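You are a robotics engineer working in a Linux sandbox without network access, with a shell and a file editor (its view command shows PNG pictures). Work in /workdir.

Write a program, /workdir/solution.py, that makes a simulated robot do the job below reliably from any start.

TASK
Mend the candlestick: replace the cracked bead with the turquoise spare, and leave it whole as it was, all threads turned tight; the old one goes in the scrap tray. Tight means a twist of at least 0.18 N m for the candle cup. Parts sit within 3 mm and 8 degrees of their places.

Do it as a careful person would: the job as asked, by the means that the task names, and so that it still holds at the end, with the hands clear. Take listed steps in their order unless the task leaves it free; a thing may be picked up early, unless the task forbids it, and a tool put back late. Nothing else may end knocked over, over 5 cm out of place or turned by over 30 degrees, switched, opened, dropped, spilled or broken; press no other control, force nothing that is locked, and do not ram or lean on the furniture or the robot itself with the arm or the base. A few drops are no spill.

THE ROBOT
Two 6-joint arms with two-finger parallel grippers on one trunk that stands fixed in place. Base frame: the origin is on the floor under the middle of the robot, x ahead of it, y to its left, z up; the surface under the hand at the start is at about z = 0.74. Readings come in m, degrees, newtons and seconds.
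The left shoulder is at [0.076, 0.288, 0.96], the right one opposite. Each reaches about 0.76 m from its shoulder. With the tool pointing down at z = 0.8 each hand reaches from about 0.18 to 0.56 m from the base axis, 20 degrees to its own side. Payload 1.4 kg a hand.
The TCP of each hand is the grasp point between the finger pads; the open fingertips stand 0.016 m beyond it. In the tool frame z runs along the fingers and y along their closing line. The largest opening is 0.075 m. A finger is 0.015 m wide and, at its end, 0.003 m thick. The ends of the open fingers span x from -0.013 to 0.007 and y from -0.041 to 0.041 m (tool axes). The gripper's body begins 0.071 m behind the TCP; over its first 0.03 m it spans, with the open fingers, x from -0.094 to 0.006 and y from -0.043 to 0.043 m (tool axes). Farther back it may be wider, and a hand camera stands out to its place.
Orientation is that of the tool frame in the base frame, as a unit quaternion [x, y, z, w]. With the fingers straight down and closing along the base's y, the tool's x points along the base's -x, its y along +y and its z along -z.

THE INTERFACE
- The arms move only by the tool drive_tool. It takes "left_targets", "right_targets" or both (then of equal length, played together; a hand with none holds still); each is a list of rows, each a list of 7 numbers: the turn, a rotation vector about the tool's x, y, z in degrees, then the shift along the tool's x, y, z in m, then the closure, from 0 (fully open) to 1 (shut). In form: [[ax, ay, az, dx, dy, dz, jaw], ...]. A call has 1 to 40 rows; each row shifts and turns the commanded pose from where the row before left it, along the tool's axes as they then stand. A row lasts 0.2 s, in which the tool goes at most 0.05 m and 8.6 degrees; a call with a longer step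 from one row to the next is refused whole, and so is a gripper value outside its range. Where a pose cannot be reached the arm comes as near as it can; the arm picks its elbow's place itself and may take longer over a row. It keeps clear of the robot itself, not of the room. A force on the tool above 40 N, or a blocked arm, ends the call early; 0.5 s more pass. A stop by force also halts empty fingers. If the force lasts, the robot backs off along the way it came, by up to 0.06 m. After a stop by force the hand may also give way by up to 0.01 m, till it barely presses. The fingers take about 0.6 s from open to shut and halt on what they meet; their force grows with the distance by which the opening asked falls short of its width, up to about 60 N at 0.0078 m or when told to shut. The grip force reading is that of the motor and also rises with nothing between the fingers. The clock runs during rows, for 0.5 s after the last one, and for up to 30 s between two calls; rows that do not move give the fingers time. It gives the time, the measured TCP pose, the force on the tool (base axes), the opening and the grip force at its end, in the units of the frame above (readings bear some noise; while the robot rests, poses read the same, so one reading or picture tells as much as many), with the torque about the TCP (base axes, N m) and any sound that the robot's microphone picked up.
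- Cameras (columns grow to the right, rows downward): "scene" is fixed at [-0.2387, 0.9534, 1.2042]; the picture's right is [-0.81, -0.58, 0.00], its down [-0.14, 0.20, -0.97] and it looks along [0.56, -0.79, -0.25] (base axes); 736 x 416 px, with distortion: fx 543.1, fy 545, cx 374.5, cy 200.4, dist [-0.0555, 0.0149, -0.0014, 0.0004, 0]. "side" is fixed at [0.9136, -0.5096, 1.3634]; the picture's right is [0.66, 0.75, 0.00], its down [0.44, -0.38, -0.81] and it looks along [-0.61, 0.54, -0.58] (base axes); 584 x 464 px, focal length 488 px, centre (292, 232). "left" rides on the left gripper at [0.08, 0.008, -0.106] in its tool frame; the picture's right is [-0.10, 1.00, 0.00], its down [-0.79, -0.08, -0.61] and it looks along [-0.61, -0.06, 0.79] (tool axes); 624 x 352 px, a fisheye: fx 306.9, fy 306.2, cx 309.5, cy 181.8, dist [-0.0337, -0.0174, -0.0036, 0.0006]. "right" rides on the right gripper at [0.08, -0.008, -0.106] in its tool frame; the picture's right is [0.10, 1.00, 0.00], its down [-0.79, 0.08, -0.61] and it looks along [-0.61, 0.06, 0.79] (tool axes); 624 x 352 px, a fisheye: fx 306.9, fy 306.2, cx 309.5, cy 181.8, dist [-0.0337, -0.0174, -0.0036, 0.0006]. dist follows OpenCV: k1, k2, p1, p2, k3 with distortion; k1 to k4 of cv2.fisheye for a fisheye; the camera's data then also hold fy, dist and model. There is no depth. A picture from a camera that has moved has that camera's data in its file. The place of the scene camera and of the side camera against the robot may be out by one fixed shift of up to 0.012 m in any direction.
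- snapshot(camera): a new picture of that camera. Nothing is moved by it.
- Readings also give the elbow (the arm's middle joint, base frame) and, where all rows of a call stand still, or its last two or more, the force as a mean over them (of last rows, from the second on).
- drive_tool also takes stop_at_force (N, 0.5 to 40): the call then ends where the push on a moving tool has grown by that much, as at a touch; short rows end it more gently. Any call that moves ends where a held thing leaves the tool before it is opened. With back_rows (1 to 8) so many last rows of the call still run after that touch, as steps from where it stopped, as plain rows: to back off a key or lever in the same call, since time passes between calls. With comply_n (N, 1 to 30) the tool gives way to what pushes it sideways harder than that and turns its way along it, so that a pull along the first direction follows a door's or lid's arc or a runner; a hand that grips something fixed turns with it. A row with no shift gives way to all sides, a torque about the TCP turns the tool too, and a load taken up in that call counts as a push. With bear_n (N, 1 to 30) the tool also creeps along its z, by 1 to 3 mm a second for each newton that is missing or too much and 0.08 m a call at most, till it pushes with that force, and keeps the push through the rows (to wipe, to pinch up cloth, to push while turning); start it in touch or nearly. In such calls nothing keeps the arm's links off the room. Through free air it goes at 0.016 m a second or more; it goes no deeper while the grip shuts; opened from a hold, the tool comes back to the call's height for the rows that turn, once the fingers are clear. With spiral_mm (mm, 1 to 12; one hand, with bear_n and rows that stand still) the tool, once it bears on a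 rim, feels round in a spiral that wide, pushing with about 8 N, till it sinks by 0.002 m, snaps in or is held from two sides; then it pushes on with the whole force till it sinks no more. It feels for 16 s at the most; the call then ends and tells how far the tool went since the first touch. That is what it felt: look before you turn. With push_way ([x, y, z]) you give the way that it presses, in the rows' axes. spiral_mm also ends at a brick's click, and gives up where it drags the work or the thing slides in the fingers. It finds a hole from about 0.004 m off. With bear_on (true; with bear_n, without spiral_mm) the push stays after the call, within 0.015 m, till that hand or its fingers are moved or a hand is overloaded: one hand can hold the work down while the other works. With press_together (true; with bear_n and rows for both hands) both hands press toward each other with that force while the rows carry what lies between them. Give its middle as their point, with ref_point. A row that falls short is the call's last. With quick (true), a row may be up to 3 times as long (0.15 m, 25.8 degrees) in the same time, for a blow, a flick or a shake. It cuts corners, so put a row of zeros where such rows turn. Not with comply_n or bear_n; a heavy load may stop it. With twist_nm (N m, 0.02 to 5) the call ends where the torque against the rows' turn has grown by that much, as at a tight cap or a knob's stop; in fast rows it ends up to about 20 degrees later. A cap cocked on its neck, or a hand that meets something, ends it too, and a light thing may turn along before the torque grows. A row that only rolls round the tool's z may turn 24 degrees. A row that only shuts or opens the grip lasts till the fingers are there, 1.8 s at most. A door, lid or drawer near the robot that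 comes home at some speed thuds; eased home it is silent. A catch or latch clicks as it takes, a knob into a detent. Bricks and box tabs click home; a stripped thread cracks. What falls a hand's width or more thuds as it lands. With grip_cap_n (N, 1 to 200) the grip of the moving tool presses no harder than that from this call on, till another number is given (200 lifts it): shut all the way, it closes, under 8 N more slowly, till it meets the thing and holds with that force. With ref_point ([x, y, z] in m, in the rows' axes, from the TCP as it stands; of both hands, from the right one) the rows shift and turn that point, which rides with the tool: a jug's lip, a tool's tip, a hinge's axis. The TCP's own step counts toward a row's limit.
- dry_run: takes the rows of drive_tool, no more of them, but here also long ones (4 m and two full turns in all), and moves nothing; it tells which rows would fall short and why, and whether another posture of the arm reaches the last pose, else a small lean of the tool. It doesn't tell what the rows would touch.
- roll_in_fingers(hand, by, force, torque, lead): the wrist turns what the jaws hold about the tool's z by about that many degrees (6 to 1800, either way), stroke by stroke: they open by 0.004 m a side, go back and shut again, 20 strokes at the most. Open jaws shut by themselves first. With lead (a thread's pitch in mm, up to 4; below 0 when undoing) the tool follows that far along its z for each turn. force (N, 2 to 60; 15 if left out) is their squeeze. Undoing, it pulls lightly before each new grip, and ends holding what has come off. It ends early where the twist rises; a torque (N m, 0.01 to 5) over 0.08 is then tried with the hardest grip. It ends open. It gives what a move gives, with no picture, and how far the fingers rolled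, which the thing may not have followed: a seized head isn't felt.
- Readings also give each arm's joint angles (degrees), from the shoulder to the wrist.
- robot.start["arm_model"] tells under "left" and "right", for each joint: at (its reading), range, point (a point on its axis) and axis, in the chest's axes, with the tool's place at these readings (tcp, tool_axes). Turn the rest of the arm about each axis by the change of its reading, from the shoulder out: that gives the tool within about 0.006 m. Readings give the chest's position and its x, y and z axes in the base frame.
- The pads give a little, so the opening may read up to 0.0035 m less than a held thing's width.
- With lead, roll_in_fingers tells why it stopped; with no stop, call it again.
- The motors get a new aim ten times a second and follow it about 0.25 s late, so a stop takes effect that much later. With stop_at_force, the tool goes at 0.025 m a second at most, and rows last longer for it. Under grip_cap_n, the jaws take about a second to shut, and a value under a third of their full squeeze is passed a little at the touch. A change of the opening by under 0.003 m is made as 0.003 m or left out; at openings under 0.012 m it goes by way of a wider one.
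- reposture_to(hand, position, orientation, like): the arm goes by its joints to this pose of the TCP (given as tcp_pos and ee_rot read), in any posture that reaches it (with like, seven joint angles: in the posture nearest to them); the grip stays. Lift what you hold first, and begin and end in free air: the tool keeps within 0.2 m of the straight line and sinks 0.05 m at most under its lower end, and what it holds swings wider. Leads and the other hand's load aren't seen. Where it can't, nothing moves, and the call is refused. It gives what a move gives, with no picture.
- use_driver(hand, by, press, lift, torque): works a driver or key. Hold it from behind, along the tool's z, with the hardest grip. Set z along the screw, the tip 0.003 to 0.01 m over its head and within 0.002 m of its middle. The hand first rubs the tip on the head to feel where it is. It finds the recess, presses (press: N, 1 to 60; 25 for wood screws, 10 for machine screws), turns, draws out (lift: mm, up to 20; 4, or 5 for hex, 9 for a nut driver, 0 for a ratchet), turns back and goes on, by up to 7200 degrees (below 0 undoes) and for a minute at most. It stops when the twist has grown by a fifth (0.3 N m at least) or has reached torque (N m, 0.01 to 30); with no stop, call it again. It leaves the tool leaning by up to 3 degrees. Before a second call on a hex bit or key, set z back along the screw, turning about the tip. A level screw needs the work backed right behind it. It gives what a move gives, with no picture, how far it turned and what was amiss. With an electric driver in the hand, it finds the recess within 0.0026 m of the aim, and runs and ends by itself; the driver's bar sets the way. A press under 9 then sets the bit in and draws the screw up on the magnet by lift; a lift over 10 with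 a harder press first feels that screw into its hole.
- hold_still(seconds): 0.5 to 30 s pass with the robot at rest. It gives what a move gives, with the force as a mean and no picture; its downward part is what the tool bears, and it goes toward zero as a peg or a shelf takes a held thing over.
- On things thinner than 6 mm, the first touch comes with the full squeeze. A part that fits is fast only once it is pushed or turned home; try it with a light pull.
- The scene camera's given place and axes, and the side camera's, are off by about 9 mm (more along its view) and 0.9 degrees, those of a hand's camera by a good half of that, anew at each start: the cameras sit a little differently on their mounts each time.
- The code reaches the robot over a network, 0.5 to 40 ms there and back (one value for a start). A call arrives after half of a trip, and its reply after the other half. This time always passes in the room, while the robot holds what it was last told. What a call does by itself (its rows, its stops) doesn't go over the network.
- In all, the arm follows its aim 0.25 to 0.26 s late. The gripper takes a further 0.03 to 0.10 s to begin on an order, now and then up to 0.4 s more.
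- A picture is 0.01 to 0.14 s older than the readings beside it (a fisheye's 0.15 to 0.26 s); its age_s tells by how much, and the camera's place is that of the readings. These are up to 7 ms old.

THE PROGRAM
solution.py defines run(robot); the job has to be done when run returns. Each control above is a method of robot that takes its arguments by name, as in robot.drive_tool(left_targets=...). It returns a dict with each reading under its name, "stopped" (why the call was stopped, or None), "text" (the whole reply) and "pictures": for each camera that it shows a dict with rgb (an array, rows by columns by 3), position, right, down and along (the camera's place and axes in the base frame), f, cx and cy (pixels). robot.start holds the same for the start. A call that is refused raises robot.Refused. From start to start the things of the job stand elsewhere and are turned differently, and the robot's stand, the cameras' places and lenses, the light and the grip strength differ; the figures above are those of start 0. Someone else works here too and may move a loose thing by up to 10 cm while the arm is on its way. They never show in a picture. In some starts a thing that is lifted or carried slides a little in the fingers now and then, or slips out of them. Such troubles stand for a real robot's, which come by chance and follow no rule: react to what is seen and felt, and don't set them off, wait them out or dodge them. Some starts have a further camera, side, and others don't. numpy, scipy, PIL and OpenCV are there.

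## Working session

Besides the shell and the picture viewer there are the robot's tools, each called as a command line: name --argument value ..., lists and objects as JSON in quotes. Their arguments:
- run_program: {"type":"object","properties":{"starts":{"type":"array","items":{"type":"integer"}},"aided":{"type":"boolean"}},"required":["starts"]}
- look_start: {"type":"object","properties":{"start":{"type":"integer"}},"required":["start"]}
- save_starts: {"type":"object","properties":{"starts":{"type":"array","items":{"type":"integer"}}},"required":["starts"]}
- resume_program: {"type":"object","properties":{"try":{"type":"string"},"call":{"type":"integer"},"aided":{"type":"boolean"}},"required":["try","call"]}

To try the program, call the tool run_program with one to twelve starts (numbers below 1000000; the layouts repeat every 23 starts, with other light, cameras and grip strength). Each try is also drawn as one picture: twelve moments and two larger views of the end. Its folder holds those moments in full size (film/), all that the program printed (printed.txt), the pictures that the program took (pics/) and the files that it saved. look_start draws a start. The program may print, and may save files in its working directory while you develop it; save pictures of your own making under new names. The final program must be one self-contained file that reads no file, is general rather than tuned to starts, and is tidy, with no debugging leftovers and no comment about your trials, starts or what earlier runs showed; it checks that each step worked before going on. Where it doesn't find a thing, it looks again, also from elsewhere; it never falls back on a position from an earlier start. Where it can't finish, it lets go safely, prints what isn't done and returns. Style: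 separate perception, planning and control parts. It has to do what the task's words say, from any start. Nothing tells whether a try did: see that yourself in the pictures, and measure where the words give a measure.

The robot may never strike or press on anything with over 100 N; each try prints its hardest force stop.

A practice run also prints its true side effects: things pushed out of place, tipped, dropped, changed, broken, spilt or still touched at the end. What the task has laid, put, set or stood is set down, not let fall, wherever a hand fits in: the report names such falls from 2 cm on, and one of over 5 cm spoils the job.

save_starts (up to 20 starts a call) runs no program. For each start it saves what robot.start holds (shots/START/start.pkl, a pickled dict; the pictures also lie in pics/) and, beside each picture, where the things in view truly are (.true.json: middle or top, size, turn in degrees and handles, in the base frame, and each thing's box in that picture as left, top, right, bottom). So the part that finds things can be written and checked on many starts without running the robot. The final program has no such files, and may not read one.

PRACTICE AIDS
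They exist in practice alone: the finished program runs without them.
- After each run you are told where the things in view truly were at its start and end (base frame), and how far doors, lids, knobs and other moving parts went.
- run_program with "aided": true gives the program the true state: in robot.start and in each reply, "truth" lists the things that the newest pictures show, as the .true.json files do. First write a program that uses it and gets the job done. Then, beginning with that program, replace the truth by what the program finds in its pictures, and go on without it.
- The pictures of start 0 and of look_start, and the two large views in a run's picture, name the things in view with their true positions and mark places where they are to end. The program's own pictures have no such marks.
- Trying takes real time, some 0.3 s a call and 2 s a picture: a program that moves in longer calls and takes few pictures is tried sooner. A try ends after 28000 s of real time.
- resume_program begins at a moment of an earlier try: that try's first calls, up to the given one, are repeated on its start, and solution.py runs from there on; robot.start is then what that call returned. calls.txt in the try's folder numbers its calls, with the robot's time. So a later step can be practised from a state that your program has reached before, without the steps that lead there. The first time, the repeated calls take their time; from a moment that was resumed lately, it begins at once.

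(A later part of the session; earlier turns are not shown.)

```bash
cd /workdir && wc -l src/*.py && cat src/a_base.py && cat src/b_see.py
```

```text
  142 src/a_base.py
  430 src/b_see.py
  117 src/c_plan.py
  268 src/c_plan2.py
  214 src/d_arm.py
  661 src/e_job.py
 1832 total
"""Mend the candlestick: swap its cracked bead for the turquoise spare.

The file has four parts: the shapes of the things, perception (contour fits in the
pictures), planning (arm model, calibration, clearance) and control (arm moves and the job).
Lengths are in metres and angles in radians unless a name or comment says otherwise.
"""
import itertools
from collections import Counter, namedtuple

import cv2
import numpy as np
from scipy.spatial.transform import Rotation

MM = 1e-3
DEG = np.pi / 180
UP = np.array([0.0, 0.0, 1.0])
TABLE_Z = 0.74          # rough height of the table; calibration refines it
MAX_OPENING = 0.075


class Trouble(Exception):
    """A step could not be done."""


def rot(vector):
    return cv2.Rodrigues(np.asarray(vector, float))[0]


def rot_log(matrix):
    return Rotation.from_matrix(matrix).as_rotvec()


def frame(position, rotation=np.eye(3)):
    pose = np.eye(4)
    pose[:3, :3], pose[:3, 3] = rotation, position
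    return pose


def inverse(pose):
    return frame(-pose[:3, :3].T @ pose[:3, 3], pose[:3, :3].T)


def apply(pose, points):
    return points @ pose[:3, :3].T + pose[:3, 3]


def turn_about(point, vector):
    rotation = rot(vector)
    return frame(point - rotation @ point, rotation)


def unit(vectors):
    return vectors / (np.linalg.norm(vectors, axis=-1, keepdims=True) + 1e-12)


def ramp(value, zero, one):
    return np.clip((value - zero) / (one - zero), 0, 1)


def heading(angle):
    return np.array([np.cos(angle), np.sin(angle), 0.0])


def flat_distance(a, b):
    return np.linalg.norm((np.asarray(a) - b)[..., :2], axis=-1)


def angle_between(a, b):
    return np.arccos(np.clip(unit(a) @ unit(b), -1, 1))


def upright(axis):
    """The least rotation that takes z to this axis."""
    return rot(unit(np.cross(UP, axis)) * angle_between(UP, axis))


# ======================================================================================
# Shapes
# ======================================================================================

RING = np.linspace(0, 2 * np.pi, 72, endpoint=False)


def rings(profile):
    """Points of the surface that a profile of (radius, height) pairs sweeps round z."""
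    r, z = np.asarray(profile, float).T
    return np.stack([np.outer(r, np.cos(RING)), np.outer(r, np.sin(RING)),
                     np.outer(z, np.ones_like(RING))], -1).reshape(-1, 3)


def barrel(widest, ends, height):
    """The profile of a bead with these diameters at its middle and at its flat ends."""
    s = np.sin(np.linspace(-1, 1, 13)) / np.sin(1)
    return np.c_[np.sqrt(widest ** 2 - (widest ** 2 - ends ** 2) * s ** 2), (s + 1) * height] / 2


class Part:
    """A convex turned part. Its frame lies in the middle of its underside; sizes come in mm."""

    def __init__(self, name, profile, colour, seat, hole=None, waist=None):
        profile = np.array(profile, float) * MM
        self.name, self.colour = name, colour
        self.seat = seat * MM                       # height of its underside in the candlestick
        self.radius, self.height = profile.max(0)
        self.waist = self.height / 2 if waist is None else waist * MM   # where the fingers take it
        self.surface = rings(profile)
        self.hole = None if hole is None else rings([np.array(hole) * MM])


FOOT = Part("foot", [(49, 0), (50, 1), (50, 20), (48, 22)], "dark", 0)
COLLAR = Part("collar", [(22, 0), (20, 5), (12, 12)], "brass", 22)
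SPACER = Part("brass spacer", barrel(28, 25.3, 12), "brass", 34)
GLOBE = Part("lapis globe", barrel(44, 23.8, 37), "blue", 46)
CRACKED = Part("cracked bead", barrel(36.4, 19, 30.2), "teal", 83, (4.7, 30.2))
SPARE = Part("turquoise spare", barrel(36.4, 19, 30.2), "teal", 83, (4.7, 30.2))
RONDELLE = Part("rondelle", barrel(29.4, 24.2, 14.3), "pale", 113, (4.3, 14))
PAN = Part("drip pan", [(12, 0), (27.4, 2.5), (28.6, 12.4)], "brass", 127, (4.6, 12.1), 7.5)
CUP = Part("candle cup", [(11.6, 0), (14.2, 2.9), (14.8, 17), (14.8, 30), (14, 33.8)], "brass", 139, (11.5, 33.4), 20)
STEM = [FOOT, COLLAR, SPACER, GLOBE]
BROKEN = STEM + [CRACKED, RONDELLE, PAN, CUP]
MENDED = STEM + [SPARE, RONDELLE, PAN, CUP]
ROD_TOP = 148 * MM
TRAY_SIZE = np.array([0.12, 0.10, 0.03])
TRAY_FLOOR = 4 * MM     # height of the floors of the tray and of the spares dish


def with_rod(stack):
    """The stacked parts and the piece of the rod that stands out of them."""
    top = stack[-1].seat + stack[-1].height
    if top > ROD_TOP:
        return stack
    length = (ROD_TOP - top) / MM
    return stack + [Part("rod", [(3, 0), (3, length - 1), (2, length)], "brass", top / MM)]


# Outline of one finger as its camera sees it, from the outer heel over the tip to the inner
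# heel (tool axes; y counts from the pad).
FINGER = MM * np.array([[7.7, 22.7, -50.6], [7.5, 7.5, -13.6], [7.4, 2.7, 14.1], [6.7, 0, 14.0],
                        [-3.8, 0, 13.9], [-16.5, 0, 0.6], [-38.5, 0, -33.2]])
FINGER_HEEL = MM * np.array([[8, 27, -57], [8, 29, -68], [8, -1, -68], [-60, -1, -68]])
FINGER_REACH = 16 * MM


# ======================================================================================
# Perception
# ======================================================================================

Fit = namedtuple("Fit", "pose pivot information score count")


def commonest_grey(rgb):
    """The colour that the table and the walls have in this picture."""
    pixels = cv2.GaussianBlur(rgb, (0, 0), 2)[::4, ::4].reshape(-1, 3) + 1
    level, tint = pixels.mean(1), np.log(pixels[:, ::2] / pixels[:, 1:2])
    weights = np.minimum(level / np.percentile(level, 75), 1) ** 2
    counts, edges, _ = np.histogram2d(*tint.T, 50, [[-0.5, 0.5]] * 2, weights=weights)
    peak = np.unravel_index(np.argmax(cv2.GaussianBlur(counts, (0, 0), 1.2)), counts.shape)
    grey = (np.linalg.norm(tint - edges[list(peak)] - 0.01, axis=1) < 0.07) & (level > 0.3 * np.percentile(level, 90))
    return np.median(pixels[grey] if grey.any() else pixels, axis=0)


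class Picture:
    """A camera picture, white-balanced on the grey surroundings, with its lens."""

    def __init__(self, data):
        self.height, self.width = data["rgb"].shape[:2]
        self.focal = np.array([data["f"], data.get("fy", data["f"])])
        self.centre = np.array([data["cx"], data["cy"]])
        self.dist = np.array(data.get("dist", np.zeros(5)), float)
        self.fisheye = data.get("model") == "fisheye"
        axes = Rotation.from_matrix(np.c_[data["right"], data["down"], data["along"]])
        self.pose = frame(data["position"], axes.as_matrix())   # refined later for hand cameras
        self.hidden = np.zeros((self.height, self.width), np.uint8)
        rgb = data["rgb"].astype(np.float32)
        rgb /= commonest_grey(rgb)
        self.colours = cv2.GaussianBlur(rgb, (0, 0), 0.6)
        self.linear = cv2.GaussianBlur(rgb ** 2.2, (0, 0), 0.6)
        self.maps = {}

    def project(self, points, pose=None):
        """Pixels of points; pose is the camera's in the points' frame."""
        p = apply(inverse(self.pose if pose is None else pose), points)
        if self.fisheye:
            radius = np.hypot(p[..., 0], p[..., 1]) + 1e-12
            angle = np.arctan2(radius, p[..., 2])
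            bent = angle * np.polyval([*self.dist[::-1], 1], np.minimum(angle, 1.3) ** 2)
            return self.centre + self.focal * p[..., :2] * (bent / radius)[..., None]
        depth = np.maximum(p[..., 2], 1e-3)
        x, y = p[..., 0] / depth, p[..., 1] / depth
        r2 = np.minimum(x * x + y * y, 2.0)
        k1, k2, p1, p2, k3 = self.dist
        gain = np.polyval([k3, k2, k1, 1], r2)
        return self.centre + self.focal * np.stack([x * gain + 2 * p1 * x * y + p2 * (r2 + 2 * x * x),
                                                    y * gain + 2 * p2 * x * y + p1 * (r2 + 2 * y * y)], -1)

    def on_plane(self, pixels, z):
        """Where the rays through these pixels meet the level plane at height z (NaN if nowhere)."""
        matrix = np.array([[self.focal[0], 0, self.centre[0]], [0, self.focal[1], self.centre[1]], [0, 0, 1]])
        undistort = cv2.fisheye.undistortPoints if self.fisheye else cv2.undistortPoints
        flat = undistort(np.asarray(pixels, float).reshape(-1, 1, 2), matrix, self.dist)[:, 0]
        rays = unit(np.c_[flat, np.ones(len(flat))]) @ self.pose[:3, :3].T
        fall = np.where(rays[:, 2] < -0.05, rays[:, 2], np.nan)
        return self.pose[:3, 3] + rays * ((z - self.pose[2, 3]) / fall)[:, None]

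    def shows(self, pixels):
        """Which pixels lie in the picture and aren't hidden by the hand."""
        inside = np.all((pixels > 4) & (pixels < [self.width - 5, self.height - 5]), axis=-1)
        column, row = np.round(pixels[inside]).astype(int).T
        inside[inside] = self.hidden[row, column] == 0
        return inside

    def likeness(self, colour):
        """For each pixel, how much it looks like this colour (0 to 1)."""
        if colour not in self.maps:
            image = cv2.GaussianBlur(self.colours, (0, 0), 0.8)
            r, g, b = np.moveaxis(image / (image.max(2, keepdims=True) + 0.12), 2, 0)
            self.maps[colour] = {
                "brass": lambda: ramp(np.minimum(r - b, 2.5 * (g - b)), 0.12, 0.4),
                "blue": lambda: ramp(b - np.maximum(r, g), 0.08, 0.3),
                "teal": lambda: ramp(np.minimum(g - r, 2 * (b - r)), 0.1, 0.35) * ramp(g - 0.55 * b, 0, 0.15),
                "red": lambda: ramp(r - np.maximum(g, b), 0.25, 0.45) * ramp(g - b, 0.25, 0.12),
                "pale": lambda: ramp(np.ptp([r, g, b], axis=0), 0.3, 0.12),
                "dark": lambda: ramp(image.mean(2), 1.6, 0),
            }[colour]().astype(np.float32)
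        return self.maps[colour]


def sample(image, pixels):
    grid = pixels.reshape(len(pixels), -1, 2).astype(np.float32)
    values = cv2.remap(image, grid[..., 0], grid[..., 1], cv2.INTER_LINEAR, borderMode=cv2.BORDER_REPLICATE)
    return values.reshape(pixels.shape[:-1] + image.shape[2:])


def paint(mask, polygon, margin):
    corners = [np.round(np.clip(polygon, -3000, 3000) * 8).astype(np.int32)]
    cv2.fillPoly(mask, corners, 1, shift=3)
    cv2.polylines(mask, corners, True, 1, 2 * margin, shift=3)


def find_edges(picture, pixels, normals, colour, reach):
    """Along each normal, the offset (px) and quality of the edge where this colour ends."""
    steps = np.arange(-reach - 3, reach + 3.1, 0.5)
    across = np.c_[-normals[:, 1], normals[:, 0]]
    grid = (pixels[:, None, None] + steps[:, None, None] * normals[:, None, None]
            + np.array([-1, 0, 1])[:, None] * across[:, None, None])
    steps = steps[6:-6]

    def slopes(image):
        values = sample(image, grid).mean(2)
        return values[:, 8:-4] - values[:, 4:-8]

    slope = slopes(picture.colours)
    light = slope.mean(2)
    strength = np.sqrt(light ** 2 + 4 * ((slope - light[..., None]) ** 2).mean(2))
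    likeness = sample(picture.likeness(colour), grid).mean(2)
    if colour == "dark":
        strength, gate = np.maximum(light, 0), ramp(likeness[:, 2:-10] - likeness[:, 10:-2], 0, 0.12)
    elif colour == "pale":
        gate = likeness[:, 1:-11]
    else:
        gate = ramp(likeness[:, 1:-11] - likeness[:, 11:-1], 0.1, 0.6)
    peak = np.zeros(strength.shape, bool)
    peak[:, 1:-1] = (strength[:, 1:-1] >= strength[:, :-2]) & (strength[:, 1:-1] > strength[:, 2:])
    quality = gate * peak * (ramp(strength, 0.02, 0.08) if colour == "pale" else ramp(strength, 0.03, 0.15))
    rows = np.arange(len(pixels))
    best = np.argmax(quality * np.sqrt(strength) * np.exp(-(steps / reach) ** 2), axis=1)

    # Blur is symmetric in linear light, and hue isn't misled by shadows: refine there.
    slope = slopes(picture.linear)
    change = slope[rows, best]
    if colour not in ("dark", "pale"):
        change = change - 0.95 * change.mean(1, keepdims=True)
    strength = np.einsum("nkc,nc->nk", slope, change)
    near = np.abs(np.arange(len(steps)) - best[:, None]) <= 2
    top = np.clip(np.argmax(np.where(near, strength, -np.inf), axis=1), 1, len(steps) - 2)
    a, b, c = (strength[rows, top + k] for k in (-1, 0, 1))
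    return steps[top] + 0.25 * np.clip((a - c) / np.minimum(a - 2 * b + c, -1e-9), -1, 1), quality[rows, best]


def robust_step(jacobian, offsets, quality, reach, prior, pull):
    """One outlier-proof least-squares step; also gives its information and the residuals."""
    step = np.zeros(jacobian.shape[1])
    for widen in (3, 3, 1, 1, 1, 1, 1):
        residuals = offsets - jacobian @ step
        weights = 0.3 * quality / (1 + (residuals / (widen * max(0.5, reach / 5))) ** 2) ** 1.5
        information = jacobian.T @ (jacobian * weights[:, None])
        step = np.linalg.solve(information + prior, jacobian.T @ (weights * offsets) + prior @ pull)
    return step, information, offsets - jacobian @ step


def silhouette(picture, points, camera):
    """Evenly spaced outline points of a convex body: in its frame, as pixels, and their normals."""
    rays = points - camera[:3, 3]
    ahead = unit(rays.mean(0))
    right = unit(np.cross(camera[:3, 1], ahead))
    flat = np.c_[rays @ right, rays @ np.cross(ahead, right)] / (rays @ ahead)[:, None]
    hull = cv2.convexHull((flat * 1000).astype(np.float32), returnPoints=False)[:, 0]
    hull = np.r_[hull, hull[0]]
    length = np.r_[0, np.cumsum(np.linalg.norm(np.diff(flat[hull], axis=0), axis=1))]
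    spots = np.linspace(0, length[-1], int(np.clip(length[-1] * picture.focal[0] / 2.5, 16, 160)), endpoint=False)
    outline = np.stack([np.interp(spots, length, points[hull, k]) for k in range(3)], 1)
    pixels = picture.project(outline, camera)
    normals = unit(np.roll(pixels, -1, 0) - np.roll(pixels, 1, 0))[:, ::-1] * [1, -1]
    return outline, pixels, normals * np.sign(np.sum(normals * (pixels - pixels.mean(0))))


def visible_contours(picture, parts, camera):
    """The unhidden outline pieces of one part, or of several stacked as in the candlestick."""
    covered = np.zeros_like(picture.hidden)
    eye = camera[2, 3] + parts[0].seat
    pieces = []
    for part in sorted(parts, key=lambda p: max(p.seat - eye, eye - p.seat - p.height)):
        lift = UP * (part.seat - parts[0].seat)
        curves = [(*silhouette(picture, part.surface + lift, camera), part.colour)]
        if part is parts[-1] and part.hole is not None and eye > part.seat + part.height + 0.02:
            curves.append((*silhouette(picture, part.hole + lift, camera), "dark"))
        for points, pixels, normals, colour in curves:
            seen = picture.shows(pixels)
            column, row = np.round(pixels[seen]).astype(int).T
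            seen[seen] = covered[row, column] == 0
            if seen.any():
                pieces.append((points[seen], pixels[seen], normals[seen], colour))
        paint(covered, curves[0][1], 2)
    return pieces


def pose_offset(pose, other, pivot):
    """Shift of the pivot and lean of the axis that take one pose of a turned body to another."""
    relative = inverse(pose) @ other
    return np.r_[apply(relative, pivot) - pivot, -relative[1, 2], relative[0, 2]]


def fit_parts(picture, parts, guess, reach=10, lean=1 * DEG, rise=3 * MM, shift=0.03):
    """Fit the parts' outlines to the picture. Lean, rise and shift say how sure the guess is."""
    pivot = UP * (parts[-1].seat + parts[-1].height - parts[0].seat) / 2
    prior = np.diag(np.array([shift, shift, rise, lean, lean]) ** -2.0)
    pose = guess

    def nudged(step):
        return pose @ frame(step[:3]) @ turn_about(pivot, [step[3], step[4], 0])

    for span in [s for s in (24, 20, 16, 16, 12, 10, 8, 6, 4) if s <= reach] + [3, 3, 2.5, 2.5]:
        pieces = visible_contours(picture, parts, inverse(pose) @ picture.pose)
        if not pieces:
            return Fit(guess, pivot, np.zeros((5, 5)), 0.0, 0)
        points, pixels, normals = (np.vstack([piece[k] for piece in pieces]) for k in range(3))
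        offsets, quality = np.hstack([find_edges(picture, *piece[1:], span) for piece in pieces])
        jacobian = np.stack([np.sum((picture.project(apply(nudged(d), points)) - pixels) * normals, 1)
                             for d in np.eye(5) * 1e-5], 1) / 1e-5
        step, information, residuals = robust_step(jacobian, offsets, quality, span, prior,
                                                   pose_offset(pose, guess, pivot))
        pose = nudged(step)
    support = quality * (np.abs(residuals) < 1)
    return Fit(pose, pivot, information, support.mean(), support.sum())


def finger_outline(opening):
    """Points along both fingers' outlines and the outlines' directions there (tool frame)."""
    points, directions = [], []
    for side in (1, -1):
        corners = (FINGER + [0, opening / 2, 0]) * [1, side, 1]
        for a, b in zip(corners, corners[1:]):
            count = max(2, int(np.linalg.norm(b - a) / (2 * MM)))
            points += [a + (b - a) * (k + 0.5) / count for k in range(count)]
            directions += [(b - a) * side] * count
    return np.array(points), np.array(directions)


def fit_mount(shots, guess):
    """The hand camera's pose in the tool frame, from (picture, opening) pairs; and the fit's score."""
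    prior = np.diag(np.array([5 * MM] * 3 + [0.5 * DEG] * 3) ** -2.0)

    def mount(x):
        return frame(guess[:3, 3] + x[:3], rot(x[3:]) @ guess[:3, :3])

    def refine(x):
        for reach in (20, 16, 12, 8, 6, 4, 3, 3):
            jacobians, edges = [], []
            for picture, opening in shots:
                points, directions = finger_outline(opening)
                pixels = picture.project(points, mount(x))
                normals = unit(picture.project(points + directions * 0.01, mount(x)) - pixels)[:, ::-1] * [-1, 1]
                edges.append(find_edges(picture, pixels, normals, "dark", reach))
                jacobians.append(np.stack([np.sum((picture.project(points, mount(x + d)) - pixels) * normals, 1)
                                           for d in np.eye(6) * 1e-5], 1) / 1e-5)
            offsets, quality = np.hstack(edges)
            step, _, residuals = robust_step(np.vstack(jacobians), offsets, quality, reach, prior, -x)
            x = x + step
        return mount(x), np.mean(quality * (np.abs(residuals) < 0.7))

    starts = [np.zeros(6)] + [sign * 6 * MM * axis for axis in np.eye(6)[:3] for sign in (1, -1)]
    return max(map(refine, starts), key=lambda result: result[1])


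def hide_hand(picture, mount, opening):
    """Mark the fingers, the gripper's body and the lens's black corners as hidden."""
    picture.hidden[:] = 1
    cv2.circle(picture.hidden, tuple(np.round(picture.centre).astype(int)), int(picture.focal[0] * 0.98), 0, -1)
    for side in (1, -1):
        corners = (np.vstack([FINGER, FINGER_HEEL[::-1]]) + [0, opening / 2, 0]) * [1, side, 1]
        edge = np.vstack([np.linspace(a, b, 5) for a, b in zip(corners, np.roll(corners, -1, 0))])
        paint(picture.hidden, picture.project(edge, mount), 3)
    rack = picture.project(np.linspace([8 * MM, -0.06, -0.064], [8 * MM, 0.06, -0.064], 15), mount)
    paint(picture.hidden, np.vstack([rack, rack[::-1] + [0, 200]]), 3)


def hide_parts(picture, parts, pose, margin=3):
    """Mark what these parts cover as hidden."""
    for part in parts:
        points = part.surface + UP * (part.seat - parts[0].seat)
        paint(picture.hidden, silhouette(picture, points, inverse(pose) @ picture.pose)[1], margin)


def blobs(mask, least):
    """The middle and radius (px) of each patch of the mask, largest first."""
    _, labels, stats, _ = cv2.connectedComponentsWithStats(mask.astype(np.uint8))
    order = np.argsort(-stats[1:, cv2.CC_STAT_AREA])[:40] + 1
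    return [cv2.minEnclosingCircle(np.argwhere(labels == k)[:, ::-1].astype(np.float32))
            for k in order if stats[k, cv2.CC_STAT_AREA] >= least]


def likely_places(picture, part, floor_z):
    """Places on the plane floor_z where a patch has the colour and about the size of this part."""
    if part.colour == "pale":       # it looks like the table, so go by its dark hole
        level = picture.colours.mean(2)
        mask = (level < 0.6 * cv2.medianBlur((level * 100).clip(0, 255).astype(np.uint8), 21) / 100)
        radius, height, least = 4 * MM, part.height, 4
    else:
        mask = picture.likeness(part.colour) > 0.55
        radius, height, least = part.radius, part.height / 2, 20
    places = []
    for middle, pixels in blobs(mask & (picture.hidden == 0), least):
        place = picture.on_plane(middle, floor_z + height)[0]
        if 0.55 < pixels / picture.focal[0] * np.linalg.norm(place - picture.pose[:3, 3]) / radius < 1.9:
            places.append(place - UP * height)
    return places


def find_candlestick(picture, parts, table_z, doubt):
    """The best fit of the stacked parts anywhere on the table; doubt is that of the camera's angles."""
    fits = []
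    for place in likely_places(picture, GLOBE, table_z + GLOBE.seat)[:8]:
        guess = frame(place - UP * GLOBE.seat)
        fit = fit_parts(picture, parts, guess, 16, doubt, 3 * MM + 0.3 * doubt)
        standing = abs(fit.pose[2, 3] - table_z) < 0.01 + 0.6 * doubt
        if standing and angle_between(fit.pose[:3, 2], UP) < 2 * DEG + 3 * doubt and fit.score > 0.4:
            fits.append(fit)
    return max(fits, key=lambda fit: fit.count, default=None)


def find_hole(picture, part, centre):
    """The axis through a bead's centre on which its dark hole shows best, and the hole's contrast."""
    toward = unit(picture.pose[:3, 3] - centre)
    right = unit(np.cross(picture.pose[:3, 1], toward))
    a, b = np.meshgrid(*[np.linspace(-1.15, 1.15, 59)] * 2)
    lean = np.hypot(a, b)[np.hypot(a, b) < 1.15, None]
    axes = np.cos(lean) * toward + np.sinc(lean / np.pi) * (
        np.c_[a.ravel(), b.ravel()][np.hypot(a, b).ravel() < 1.15] @ [right, np.cross(toward, right)])
    u = unit(np.cross(axes, np.cross(toward, right)))
    circle = np.cos(RING[::6, None]) * u[:, None] + np.sin(RING[::6, None]) * np.cross(axes, u)[:, None]
    level = np.log(picture.colours[..., 1] + 0.03)
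    inside, around = (picture.project(centre + axes[:, None] * part.height / 2 + circle * r) for r in (2 * MM, 6 * MM))
    contrast = np.percentile(sample(level, around), 30, axis=1) - np.percentile(sample(level, inside), 70, axis=1)
    contrast[~picture.shows(inside).all(1)] = 0
    return axes[np.argmax(contrast)], contrast.max()


def fit_loose(picture, part, guess, rise=3 * MM, shift=0.03):
    """Fit a single part that may lean anyhow."""
    fit = fit_parts(picture, [part], guess, 12, 8 * DEG, rise, shift)
    if part.colour != "teal":
        return fit
    centre = apply(fit.pose, fit.pivot)     # a bead's outline is a ball's, so only its hole tells its axis
    axis, contrast = find_hole(picture, part, centre)
    if contrast < 0.35:
        return fit._replace(pose=frame(centre, upright(guess[:3, 0])) @ frame(-fit.pivot))
    axis = axis * np.sign(axis @ guess[:3, 2])
    return fit_parts(picture, [part], frame(centre, upright(axis)) @ frame(-fit.pivot), 4, 3 * DEG, rise, rise)


def on_upright(picture, point, anchor):
    """Where the camera's ray through the point passes the upright line through the anchor."""
    ray = point - picture.pose[:3, 3]
    return point + ray * ((anchor - point)[:2] @ ray[:2]) / (ray[:2] @ ray[:2] + 1e-6)


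def fit_held(picture, part, guess, tool):
    """Fit the part in the fingers of this tool pose, where it may have slid or rolled since the guess."""
    def attempt(slide):
        loose = fit_loose(picture, part, frame(tool[:3, :3] @ slide) @ guess, 5 * MM, 5 * MM)
        middle = apply(loose.pose, loose.pivot)
        rolled = angle_between(loose.pose[:3, 2], guess[:3, 2]) > 6 * DEG
        poses = [frame(middle, pose[:3, :3]) @ frame(-loose.pivot) for pose in [guess] + [loose.pose] * int(rolled)]
        fits = [fit_parts(picture, [part], pose, 4, 0.7 * DEG, 3 * MM, 3 * MM) for pose in poses]
        return fits[-1] if fits[-1].score > fits[0].score + 0.05 else fits[0]

    fit = attempt(np.zeros(3))
    if fit.score < 0.55:
        slides = 6 * MM * np.array([[0, 0, 1], [1, 0, 0], [-1, 0, 0], [0, 0, -1], [0, 0, 2]])
        other = max(map(attempt, slides), key=lambda fit: fit.score)
        fit = other if other.score > fit.score + 0.1 else fit
    return fit


def find_loose(picture, part, table_z, doubt):
    """Fits of all that may be this part on the table or in the dish; doubt is that of the camera's angles."""
    fits = [fit_parts(picture, [part], frame(place), 10, 3 * DEG, 4 * MM + 0.3 * doubt)
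            for place in likely_places(picture, part, table_z + 2 * MM)
            if 0.1 < place[0] < 0.75 and abs(place[1]) < 0.7]
    if part.colour == "pale":       # other parts have dark holes too
        face = rings([(0.6 * part.radius, part.height)])
        fits = [fit for fit in fits if sample(picture.likeness("pale"), picture.project(apply(fit.pose, face))).mean() > 0.7]
    return [fit for fit in fits if fit.score > 0.45 and abs(fit.pose[2, 3] - table_z) < 0.012 + 0.3 * doubt]


def agreed_places(sightings, tolerance):
    """From each picture's fits: the places that two pictures or more agree on, the surest first."""
    seen = [(k, apply(fit.pose, fit.pivot) - fit.pivot, fit) for k, fits in enumerate(sightings) for fit in fits]
    found = []
    for _, place, _ in seen:
        near = [(k, other, fit) for k, other, fit in seen if flat_distance(place, other) < tolerance]
        if len({k for k, _, _ in near}) > 1 and max(fit.score for _, _, fit in near) > 0.58:
            weights = [fit.count * fit.score ** 2 for _, _, fit in near]
            found.append((sum(weights), np.average([other for _, other, _ in near], axis=0, weights=weights)))
    return [place for _, place in sorted(found, key=lambda entry: -entry[0])]


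CELL = 5 * MM
CELLS = np.stack(np.meshgrid(np.arange(0.1, 0.8, CELL), np.arange(-0.7, 0.7, CELL), 0, indexing="ij"), -1)[:, :, 0]


def from_above(picture, image, z):
    """An image's values at the table's cells raised to height z; NaN where the picture doesn't show them."""
    pixels = picture.project(CELLS + UP * z)
    return np.where(picture.shows(pixels), sample(image.astype(np.float32), pixels), np.nan)


def clutter(picture, table_z):
    """For each cell: 1 where something other than smooth grey table shows, 0 where not, NaN if unseen."""
    image = cv2.GaussianBlur(picture.colours, (0, 0), 1.3)
    level = image.mean(2)
    slope = np.hypot(*np.gradient(level)) / (level + 0.3)
    odd = (slope > 0.02) | (np.ptp(image, axis=2) > 0.2 * level + 0.03) | (level < 0.3) | (level > 1.5)
    return from_above(picture, cv2.dilate(odd.astype(np.uint8), np.ones((3, 3))), table_z)


def bare_radius(picture, table_z, known):
    """For each cell, the radius of the round patch of bare table that the picture shows about it.

    Smooth grey counts as table only where it hangs together with the cells known to be on the table.
    """
    smooth = clutter(picture, table_z) < 0.5
    patches = cv2.connectedComponents(smooth.astype(np.uint8), connectivity=4)[1]
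    bare = np.pad(np.isin(patches, patches[smooth & known]), 1).astype(np.uint8)
    return cv2.distanceTransform(bare, cv2.DIST_L2, 5)[1:-1, 1:-1] * CELL


def find_tray(picture, table_z):
    """The pose of the red scrap tray's underside, and the share of its outline that bears it out."""
    low, high = (from_above(picture, picture.likeness("red"), table_z + z) for z in (2 * MM, TRAY_SIZE[2] - 2 * MM))
    evidence = np.nan_to_num(2 * np.fmin(low, high) - 1).astype(np.float32)
    offsets = np.stack(np.meshgrid(*[np.arange(-20, 21) * CELL] * 2, indexing="ij"), -1)
    best = (0.0, None, None)
    for yaw in np.arange(0, 180, 6) * DEG:
        beyond = np.max(np.abs(offsets @ rot(UP * yaw)[:2, :2]) - TRAY_SIZE[:2] / 2, axis=-1)
        inner, outer = beyond < 0, (beyond > 0) & (beyond < 0.015)
        inside, outside = (cv2.filter2D(evidence, -1, (k / k.sum()).astype(np.float32)) for k in (inner, outer))
        score = np.where(inside > 0.3, 0.7 * inside - 0.3 * outside, 0)
        cell = np.unravel_index(np.argmax(score), score.shape)
        best = max(best, (float(score[cell]), cell, yaw), key=lambda entry: entry[0])
    score, cell, yaw = best
    return (frame(CELLS[cell] + UP * table_z, rot(UP * yaw)) if score > 0.35 else None), score
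```

```bash
cd /workdir && cat src/c_plan.py src/c_plan2.py
```

```text
# ======================================================================================
# Planning
# ======================================================================================

JOINTS = [0, 1, 3, 4, 5, 6]     # the entries of a joint reading that really move
POINTING_DOWN = np.diag([-1.0, 1.0, -1.0])


def attitude(yaw, tilt):
    """Tool axes with the fingers closing level, pointing down and by tilt toward the heading yaw."""
    return rot(UP * yaw) @ rot([0, -tilt, 0]) @ POINTING_DOWN


def tool_heading(pose):
    return np.arctan2(-pose[0, 1], pose[1, 1])


class Chain:
    """An arm's kinematics, with the errors by which the real tool differs from the readings."""

    # Spread of: joint zeros, skew of each axis, sag per N m of load, and play of each joint.
    SPREAD = np.r_[[3 * DEG] * 6, [1 * DEG] * 3, [0.35 * DEG] * 15,
                   [0.15 * DEG] * 3, [1.5 * DEG] * 3, [0.04 * DEG] * 6]
    USUAL = np.r_[np.zeros(30), DEG * np.array([0.11, 0.02, 0.02, 0.04, 0.08, 0.04])]

    def __init__(self, model, chest, errors=None):
        self.model, self.chest = model, chest
        self.axes = unit(np.array(model["axis"], float)[JOINTS]) @ chest[:3, :3].T
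        self.points = apply(chest, np.array(model["point"])[JOINTS])
        self.zero = np.radians(model["at"])[JOINTS]
        self.limits = np.radians(model["range"])[JOINTS].T
        self.home = chest @ frame(model["tcp"], Rotation.from_matrix(np.array(model["tool_axes"]).T).as_matrix())
        self.errors = np.zeros(len(self.SPREAD)) if errors is None else errors
        self.skews = [turn_about(p, v) for p, v in zip(self.points, self.errors[6:24].reshape(6, 3))]
        self.base = self.points[0]

    def with_errors(self, errors):
        return Chain(self.model, self.chest, errors)

    def shifted(self, shift):
        return Chain(self.model, frame(shift) @ self.chest, self.errors)

    def links(self, q):
        """The tool's pose, and each joint's axis and place."""
        pose, axes, points = np.eye(4), [], []
        for angle, skew, axis, point in zip(q - self.zero, self.skews, self.axes, self.points):
            pose = pose @ skew
            axes.append(pose[:3, :3] @ axis)
            points.append(apply(pose, point))
            pose = pose @ turn_about(point, axis * angle)
        return pose @ self.home, np.array(axes), np.array(points)

    def forward(self, q, slack=0.0):
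        """The tool's pose and Jacobian; slack (-1 to 1) is the side to which each joint last pushed."""
        q = q + self.errors[:6] - self.errors[30:] * slack
        pose, axes, points = self.links(q)
        if self.errors[24:30].any():
            middles = np.vstack([(points[1:4] + points[2:5]) / 2, points[5], apply(pose, np.array([-0.04, 0, -0.09]))])
            weights = 9.81 * np.array([1.4, 1.0, 0.45, 0.4, 0.6]) * (np.arange(5) >= np.arange(6)[:, None] - 1)
            levers = weights @ middles - weights.sum(1)[:, None] * points
            pose, axes, points = self.links(q + self.errors[24:30] * np.sum(axes * np.cross(UP, levers), 1))
        return pose, np.vstack([np.cross(axes, pose[:3, 3] - points).T, axes.T])

    def solve(self, goal, seed, slack=0.0, margin=0.0):
        """Joint angles near the seed that put the tool at the goal, or None."""
        q = seed
        for _ in range(25):
            pose, jacobian = self.forward(q, slack)
            error = np.r_[goal[:3, 3] - pose[:3, 3], rot_log(goal[:3, :3] @ pose[:3, :3].T)]
            if np.abs(error).max() < 2e-6:
                return q if self.room(q) >= margin else None
            step = np.linalg.solve(jacobian.T @ jacobian + 1e-6 * np.eye(6), jacobian.T @ error)
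            q = q + step * min(1.0, 0.5 / np.abs(step).max())
            q[2] = max(q[2], 16 * DEG)
        return None

    def room(self, q):
        """The angle left to the nearest joint limit, or to a nearly straight elbow."""
        return min(np.min(q - self.limits[0]), np.min(self.limits[1] - q), q[2] - 26 * DEG)

    def bearing(self, place):
        return np.arctan2(place[1] - self.base[1], place[0] - self.base[0])

    def posture(self, goal, margin=3 * DEG):
        """Joint angles for a tool pose, in the arm's usual posture, or None."""
        bearing = self.bearing(goal[:3, 3])
        side = rot(-UP * bearing) @ goal[:3, 1]
        seed = np.radians([0, 20, 95, 50, 90, 0])
        seed[0] = bearing * np.sign(self.axes[0, 2])
        seed[5] = np.arctan2(side[0], side[1]) * np.sign(self.axes[0, 2])
        return self.solve(goal, seed, margin=margin)


def calibrate(chain, mount, sightings, foot):
    """The arm's errors and the candlestick's place from (q, slack, fit in camera axes); and each misfit."""
    spread = np.r_[Chain.SPREAD, 0.05, 0.05, 0.015]
    usual = np.r_[Chain.USUAL, foot[:2], TABLE_Z]
    floor = np.diag(np.array([0.5 * MM] * 3 + [0.15 * DEG] * 2) ** 2)
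    whiteners = [np.linalg.cholesky(np.linalg.inv(np.linalg.inv(fit.information + np.eye(5)) + floor)).T
                 for _, _, fit in sightings]

    def residuals(x):
        trial = chain.with_errors(x[:-3])
        return np.concatenate([w @ pose_offset(trial.forward(q, slack)[0] @ mount @ fit.pose, frame(x[-3:]), fit.pivot)
                               for w, (q, slack, fit) in zip(whiteners, sightings)])

    x = np.r_[chain.errors, foot]
    for round_ in range(4):
        r = residuals(x)
        if round_ < 2:
            jacobian = np.stack([residuals(x + d) - r for d in np.diag(spread) * 1e-3], 1) / 1e-3
        weights = np.repeat(1 / (1 + (round_ > 0) * np.mean(r.reshape(-1, 5) ** 2, axis=1) / 4), 5)
        x = x - spread * np.linalg.solve(jacobian.T @ (jacobian * weights[:, None]) + np.eye(len(x)),
                                         jacobian.T @ (weights * r) + (x - usual) / spread)
    return chain.with_errors(x[:-3]), x[-3:], np.sqrt(np.mean(residuals(x).reshape(-1, 5) ** 2, axis=1))



HOVER = {"table": 0.05, "tray": 0.06, "rod": 0.022}     # how high parts are carried over table, tray and rod's tip
NEAR_MISS = 0.011       # the least distance of the hand from other things where it takes or leaves a part
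SWINGS = (0, 15, -15, 30, -30, 45, -45, 60, -60, 80, -80)       # degrees that the hand may be turned off the arm's line
LEANS = {"table": [0], "rod": [0], "tray": [0, -12, 12, -24, 22, -34]}      # degrees; scrap needn't stand upright

# Balls (x, y, z, radius; tool axes) that cover one finger, and the rest of the hand with its camera.
FINGER_BALLS = MM * np.array([[1, 2, 11, 5], [-4, 4, -3, 10], [-10, 8, -22, 16], [-28, 10, -45, 18], [-4, 13, -52, 16]])
BODY_BALLS = MM * np.array([[x, y, -92, 24] for x in (-76, -44, -12) for y in (-32, 0, 32)]
                           + [[-44, 0, z, 48] for z in (-125, -165, -205)] + [[80, 0, -110, 28], [40, 0, -120, 28]])
ROBOT = [[-9.845, 0, 0.92, 10.0], [0.06, 0.3, 1.2, 0.06], [0.06, -0.3, 1.2, 0.06]]     # its stand and columns, as obstacles


class Scene:
    """What is known of the things on the table, in the calibrated frame."""

    def __init__(self):
        self.foot = None                    # middle of the candlestick's underside
        self.stack = list(BROKEN)
        self.loose = {}                     # part -> place of its underside
        self.tray = None                    # pose of the tray's underside
        self.bare = np.zeros(CELLS.shape[:2])

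    @property
    def table_z(self):
        return TABLE_Z if self.foot is None else self.foot[2]

    def in_tray(self, place):
        return self.tray is not None and all(np.abs(apply(inverse(self.tray), place)[:2]) < TRAY_SIZE[:2] / 2 - 0.01)

    def note_bare(self, picture):
        known = (self.bare > 0.03) | (flat_distance(CELLS, self.foot) < FOOT.radius + 0.03)
        self.bare = np.maximum(self.bare, bare_radius(picture, self.table_z, known))

    def obstacles(self, stick=True, without=None):
        """Upright cylinders (x, y, top, radius): the robot itself, the things and the tray's rim."""
        rows = list(ROBOT)
        if stick and self.foot is not None:     # it tips easily, so it counts as larger than it is
            rows += [[*(self.foot + UP * (part.seat + part.height + 8 * MM)), part.radius + 12 * MM * (part is not FOOT)]
                     for part in with_rod(self.stack)]
        if self.tray is not None:
            rim = [[x, y, 2] for x in np.linspace(-1, 1, 7) for y in np.linspace(-1, 1, 7) if max(abs(x), abs(y)) == 1]
            rows += [[*post, 4 * MM] for post in apply(self.tray, rim * TRAY_SIZE / 2)]
        rows += [[*(place + UP * part.height), part.radius] for part, place in self.loose.items() if part is not without]
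        return np.array(rows)


def hand_balls(opening, part=None, held=None):
    finger = FINGER_BALLS + [0, opening / 2, 0, 0]
    load = [] if part is None else [[*apply(held, UP * part.height / 2), np.hypot(part.radius, part.height / 4)]]
    return np.vstack([finger, finger * [1, -1, 1, 1], BODY_BALLS, *load])


def clearance(pose, balls, obstacles):
    """The distance from the balls, carried at this tool pose, to each obstacle."""
    centres = apply(pose, balls[:, :3])[:, None]
    aside = flat_distance(centres, obstacles[:, :3]) - obstacles[:, 3]
    above = centres[..., 2] - obstacles[:, 2]
    distance = np.hypot(np.maximum(aside, 0), np.maximum(above, 0)) + np.minimum(np.maximum(aside, above), 0)
    return np.min(distance - balls[:, 3:], axis=0)


def raised(pose, height):
    return frame(UP * height) @ pose


def cramped(arm, pose):
    """Whether the wrist would come too close to the arm's own base."""
    return flat_distance(apply(pose, -0.2 * UP), arm.chain.base) < 0.17


def plan_route(arm, scene, goal, balls):
    """Joint angles along the lowest way from the arm's pose to the goal that gives all things a wide berth."""
    base = arm.chain.base * [1, 1, 0]
    obstacles = np.vstack([scene.obstacles(), [0, 0, scene.table_z + 0.02, 10.0]])
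    start = arm.pose
    at_start, at_goal = (clearance(end, balls, obstacles) - 2 * MM for end in (start, goal))
    least = np.minimum(arm.margin, np.minimum(at_start, at_goal))

    def clear(pose, berth):
        """Near its ends the way may be as close to a thing as these are."""
        gone, to_go = (np.linalg.norm(pose[:3, 3] - end[:3, 3]) for end in (start, goal))
        wide = np.minimum(berth, np.minimum(at_start + 0.2 * gone, at_goal + 0.2 * to_go))
        distances = clearance(pose, balls, obstacles)
        return (distances >= least).all() and (berth == 0 or (distances >= wide)[len(ROBOT):-1].all())

    def polar(pose):
        bearing = arm.chain.bearing(pose[:3, 3])
        axes = rot(-UP * bearing) @ pose[:3, :3]
        swing = tool_heading(axes)
        lean = rot_log(rot(-UP * swing) @ axes @ POINTING_DOWN)
        return np.r_[bearing, flat_distance(pose[:3, 3], base), pose[2, 3], swing, lean]

    def poses(corners):
        for a, b in zip(corners, corners[1:]):
            count = int(np.ceil(np.max(np.abs(b - a) / [3 * DEG, 0.02, 0.02, *[6 * DEG] * 4])))
            for bearing, radius, z, swing, *lean in np.linspace(a, b, count + 1)[1:]:
                yield frame(base + heading(bearing) * radius + UP * z,
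                            rot(UP * (bearing + swing)) @ rot(lean) @ POINTING_DOWN)

    first, last = polar(start), polar(goal)
    ways = [[first, last]]
    for z in np.arange(max(first[2], last[2]), 1.06, 0.02):
        for radii in ((0, 1), (0, 0.48), (0, 0.44), (0, 0.38), (0, 0.3), (0.28, 0.44), (0.33, 0.44), (0.24, 0.24)):
            over = [np.r_[end[0], np.clip(end[1], *radii), z, end[3:]] for end in (first, last)]
            ways.append([first, *over, last])
    for berth, way in itertools.product((0.04, 0.025, 0), ways):
        if all(clear(pose, berth) for pose in poses(way)):
            try:
                return arm.trace(list(poses(way)) or [goal])
            except Trouble:
                continue
    raise Trouble(f"there is no clear way for the {arm.side} arm")


def plan_view(arm, scene, target, swing, tilt, back, height):
    """A tool pose from which the camera sees the target, as near as may be to the wished one.

    The wish: the hand swung round the target, tilted, that far back from it and that high over the table.
    """
    bearing = arm.chain.bearing(target)
    stage = target - heading(bearing) * max(0.0, flat_distance(target, arm.chain.base) - 0.47)
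    points = target + 0.015 * np.vstack([np.eye(3), -np.eye(3)])
    obstacles, balls = scene.obstacles(), hand_balls(MAX_OPENING)
    changes = itertools.product(range(-3, 4), range(-3, 4), range(-4, 7), range(-2, 5))
    for a, b, c, d in sorted(changes, key=lambda change: np.dot(change, change)):
        yaw, z = bearing + swing + a * 15 * DEG, height + d * 0.025
        pose = frame([*(stage - heading(yaw) * (back + c * 0.02))[:2], scene.table_z + z],
                     attitude(yaw, tilt + b * 6 * DEG))
        if (z > 0.08 + arm.margin and not cramped(arm, pose)
                and clearance(pose, balls, obstacles).min() > arm.margin + 0.01
                and arm.lens.shows(arm.lens.project(points, pose @ arm.mount)).all()
                and arm.chain.posture(pose) is not None):
            return pose
    return None


def grasp(part, tilt):
    """The part's pose in the tool frame when it is taken upright with this tilt of the hand."""
    tip_room = 5 * MM if part.height > 0.02 else 1.2 * MM
    depth = FINGER_REACH - (part.waist - tip_room - 7 * MM * abs(np.sin(tilt))) / np.cos(tilt)
    axes = attitude(0.0, tilt)
    return inverse(frame(UP * part.waist - axes[:, 2] * max(depth, 3 * MM), axes))


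def tool_pose(held, place, yaw, lean=0.0):
    """The tool pose with this heading that has the held part upright at the place; a bead may be leaned there."""
    axes = upright(attitude(yaw, 0.0) @ held[:3, 2]).T @ attitude(yaw, 0.0)
    leaning = turn_about(place + UP * CRACKED.waist, np.cross(heading(yaw), UP) * lean)
    return leaning @ frame(place - axes @ held[:3, 3], axes)


def approach(arm, scene, part, held, place, site, lean=0.0, swings=SWINGS):
    """The heading from which the arm can take or set the part at a place on the rod, table or tray; or None."""
    if flat_distance(place, arm.chain.base) > 0.66:
        return None
    rise = HOVER[site] + 0.012 + (ROD_TOP - part.seat if site == "rod" else 0)
    obstacles = scene.obstacles(stick=site != "rod", without=part)
    balls = hand_balls(2 * part.radius + 0.012)
    for swing in swings:
        yaw = arm.chain.bearing(place) + swing * DEG
        pose = tool_pose(held, place, yaw, lean)
        ends = [pose, raised(pose, rise)]
        if (min(clearance(end, balls, obstacles).min() for end in ends) > NEAR_MISS and not cramped(arm, pose)
                and all(arm.chain.posture(end, 4 * DEG) is not None for end in ends)):
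            return yaw
        if swing == 0 and flat_distance(place, arm.chain.base) > 0.4 and arm.chain.posture(pose, 0.0) is None:
            return None
    return None


def parking_places(scene, part, arms):
    """Bare places on the table, the handiest for these arms first."""
    places = CELLS[::4, ::4].reshape(-1, 3) + UP * scene.table_z
    things = scene.obstacles(without=part)
    room = np.min(flat_distance(places[:, None], things[:, :3]) - things[:, 3], axis=1)
    room = np.minimum(room, scene.bare[::4, ::4].ravel())
    cost = np.abs(flat_distance(places, scene.foot) - 0.18) + 3 * np.maximum(0.28 - places[:, 0], 0)
    cost -= 2 * np.minimum(room, 0.07) + 30 * np.minimum(room, 0.05)
    usable = room > part.radius + 0.018
    for arm in arms:
        radius = flat_distance(places, arm.chain.base)
        cost += 2 * np.maximum(radius - 0.38, 0) + 2 * np.maximum(0.28 - radius, 0)
        usable &= (radius > 0.22) & (radius < 0.58)
    return list(places[usable][np.argsort(cost[usable])[:80]])


def destinations(arm, scene, part, site):
    """The places at which this arm might leave the part."""
    if site == "rod":
        return [scene.foot + UP * part.seat]
    if site == "tray":
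        middle = scene.tray[:3, 3] + UP * TRAY_FLOOR
        return [middle + heading(arm.chain.bearing(middle)) * shift for shift in (0, -0.012, 0.012)]
    return parking_places(scene, part, [arm])


Leaving = namedtuple("Leaving", "site place yaw lean")
Transfer = namedtuple("Transfer", "arm held yaw leaving")       # yaw: the heading for taking the part


def plan_leaving(arm, scene, part, held, site, places=None):
    """The best way in which this arm can leave the part at the site, or None."""
    places = destinations(arm, scene, part, site) if places is None else places
    for swings, lean, place in itertools.product((SWINGS[:3], SWINGS), np.radians(LEANS[site]), places):
        yaw = approach(arm, scene, part, held, place, site, lean, swings)
        if yaw is not None:
            return Leaving(site, place, yaw, lean)
    return None


def grips(arms, scene, part, place, site):
    """The ways (arm, part's pose in the tool frame, heading) to take the part at a place, the best first."""
    for tilt in (14, 18, 10, 22, 5, 26) + (() if site == "rod" else (0, 30, 34)):
        for arm in arms[:1] if site == "rod" else arms:
            held = grasp(part, tilt * DEG)
            yaw = approach(arm, scene, part, held, place, site)
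            if yaw is not None:
                yield arm, held, yaw


def plan_transfer(arms, scene, part, site):
    """The next move of a part toward the site: straight there, or else to a stop on the table.

    The first of the arms is the one that works on the candlestick.
    """
    source = (scene.foot + UP * part.seat, "rod") if part in scene.stack else (scene.loose[part], "table")
    takes = list(grips(arms, scene, part, *source))
    if not takes:
        raise Trouble(f"no arm can take the {part.name}")
    for arm, held, yaw in takes:
        if site != "rod" or (arm is arms[0] and angle_between(held[:3, 2], -UP) < 27 * DEG):
            leaving = plan_leaving(arm, scene, part, held, site)
            if leaving is not None:
                return Transfer(arm, held, yaw, leaving)

    if site == "rod":
        onward_arms = arms[:1]
    else:
        onward_arms = [arm for arm in arms if site == "tray" and plan_leaving(arm, scene, part, takes[0][1], site)]
    for onward, (arm, held, yaw) in itertools.product(onward_arms, takes[:4]):
        stops = [place for place in parking_places(scene, part, [arm, onward])[:40]
                 if any(approach(onward, scene, part, grasp(part, tilt * DEG), place, "table") is not None
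                        for tilt in (14, 22))]
        leaving = plan_leaving(arm, scene, part, held, "table", stops)
        if leaving is not None:
            return Transfer(arm, held, yaw, leaving)
    raise Trouble(f"the {part.name} can't be brought to the {site}")


def stroke_ends(arm, scene, held, place):
    """The widest pair of headings between which the hand can swing round the cup."""
    bearing = arm.chain.bearing(place)
    obstacles, balls = scene.obstacles(stick=False), hand_balls(0.045)
    ends = []
    for sign in (-1, 1):
        swing = 0.0
        while swing < 74 * DEG:
            pose = tool_pose(held, place, bearing + sign * (swing + 5 * DEG))
            if (clearance(pose, balls, obstacles).min() < arm.margin
                    or arm.chain.posture(raised(pose, 0.012), 5 * DEG) is None):
                break
            swing += 5 * DEG
        ends.append(bearing + sign * swing)
    if ends[1] - ends[0] < 30 * DEG:
        raise Trouble("the hand has no room to turn the cup")
    return ends
```

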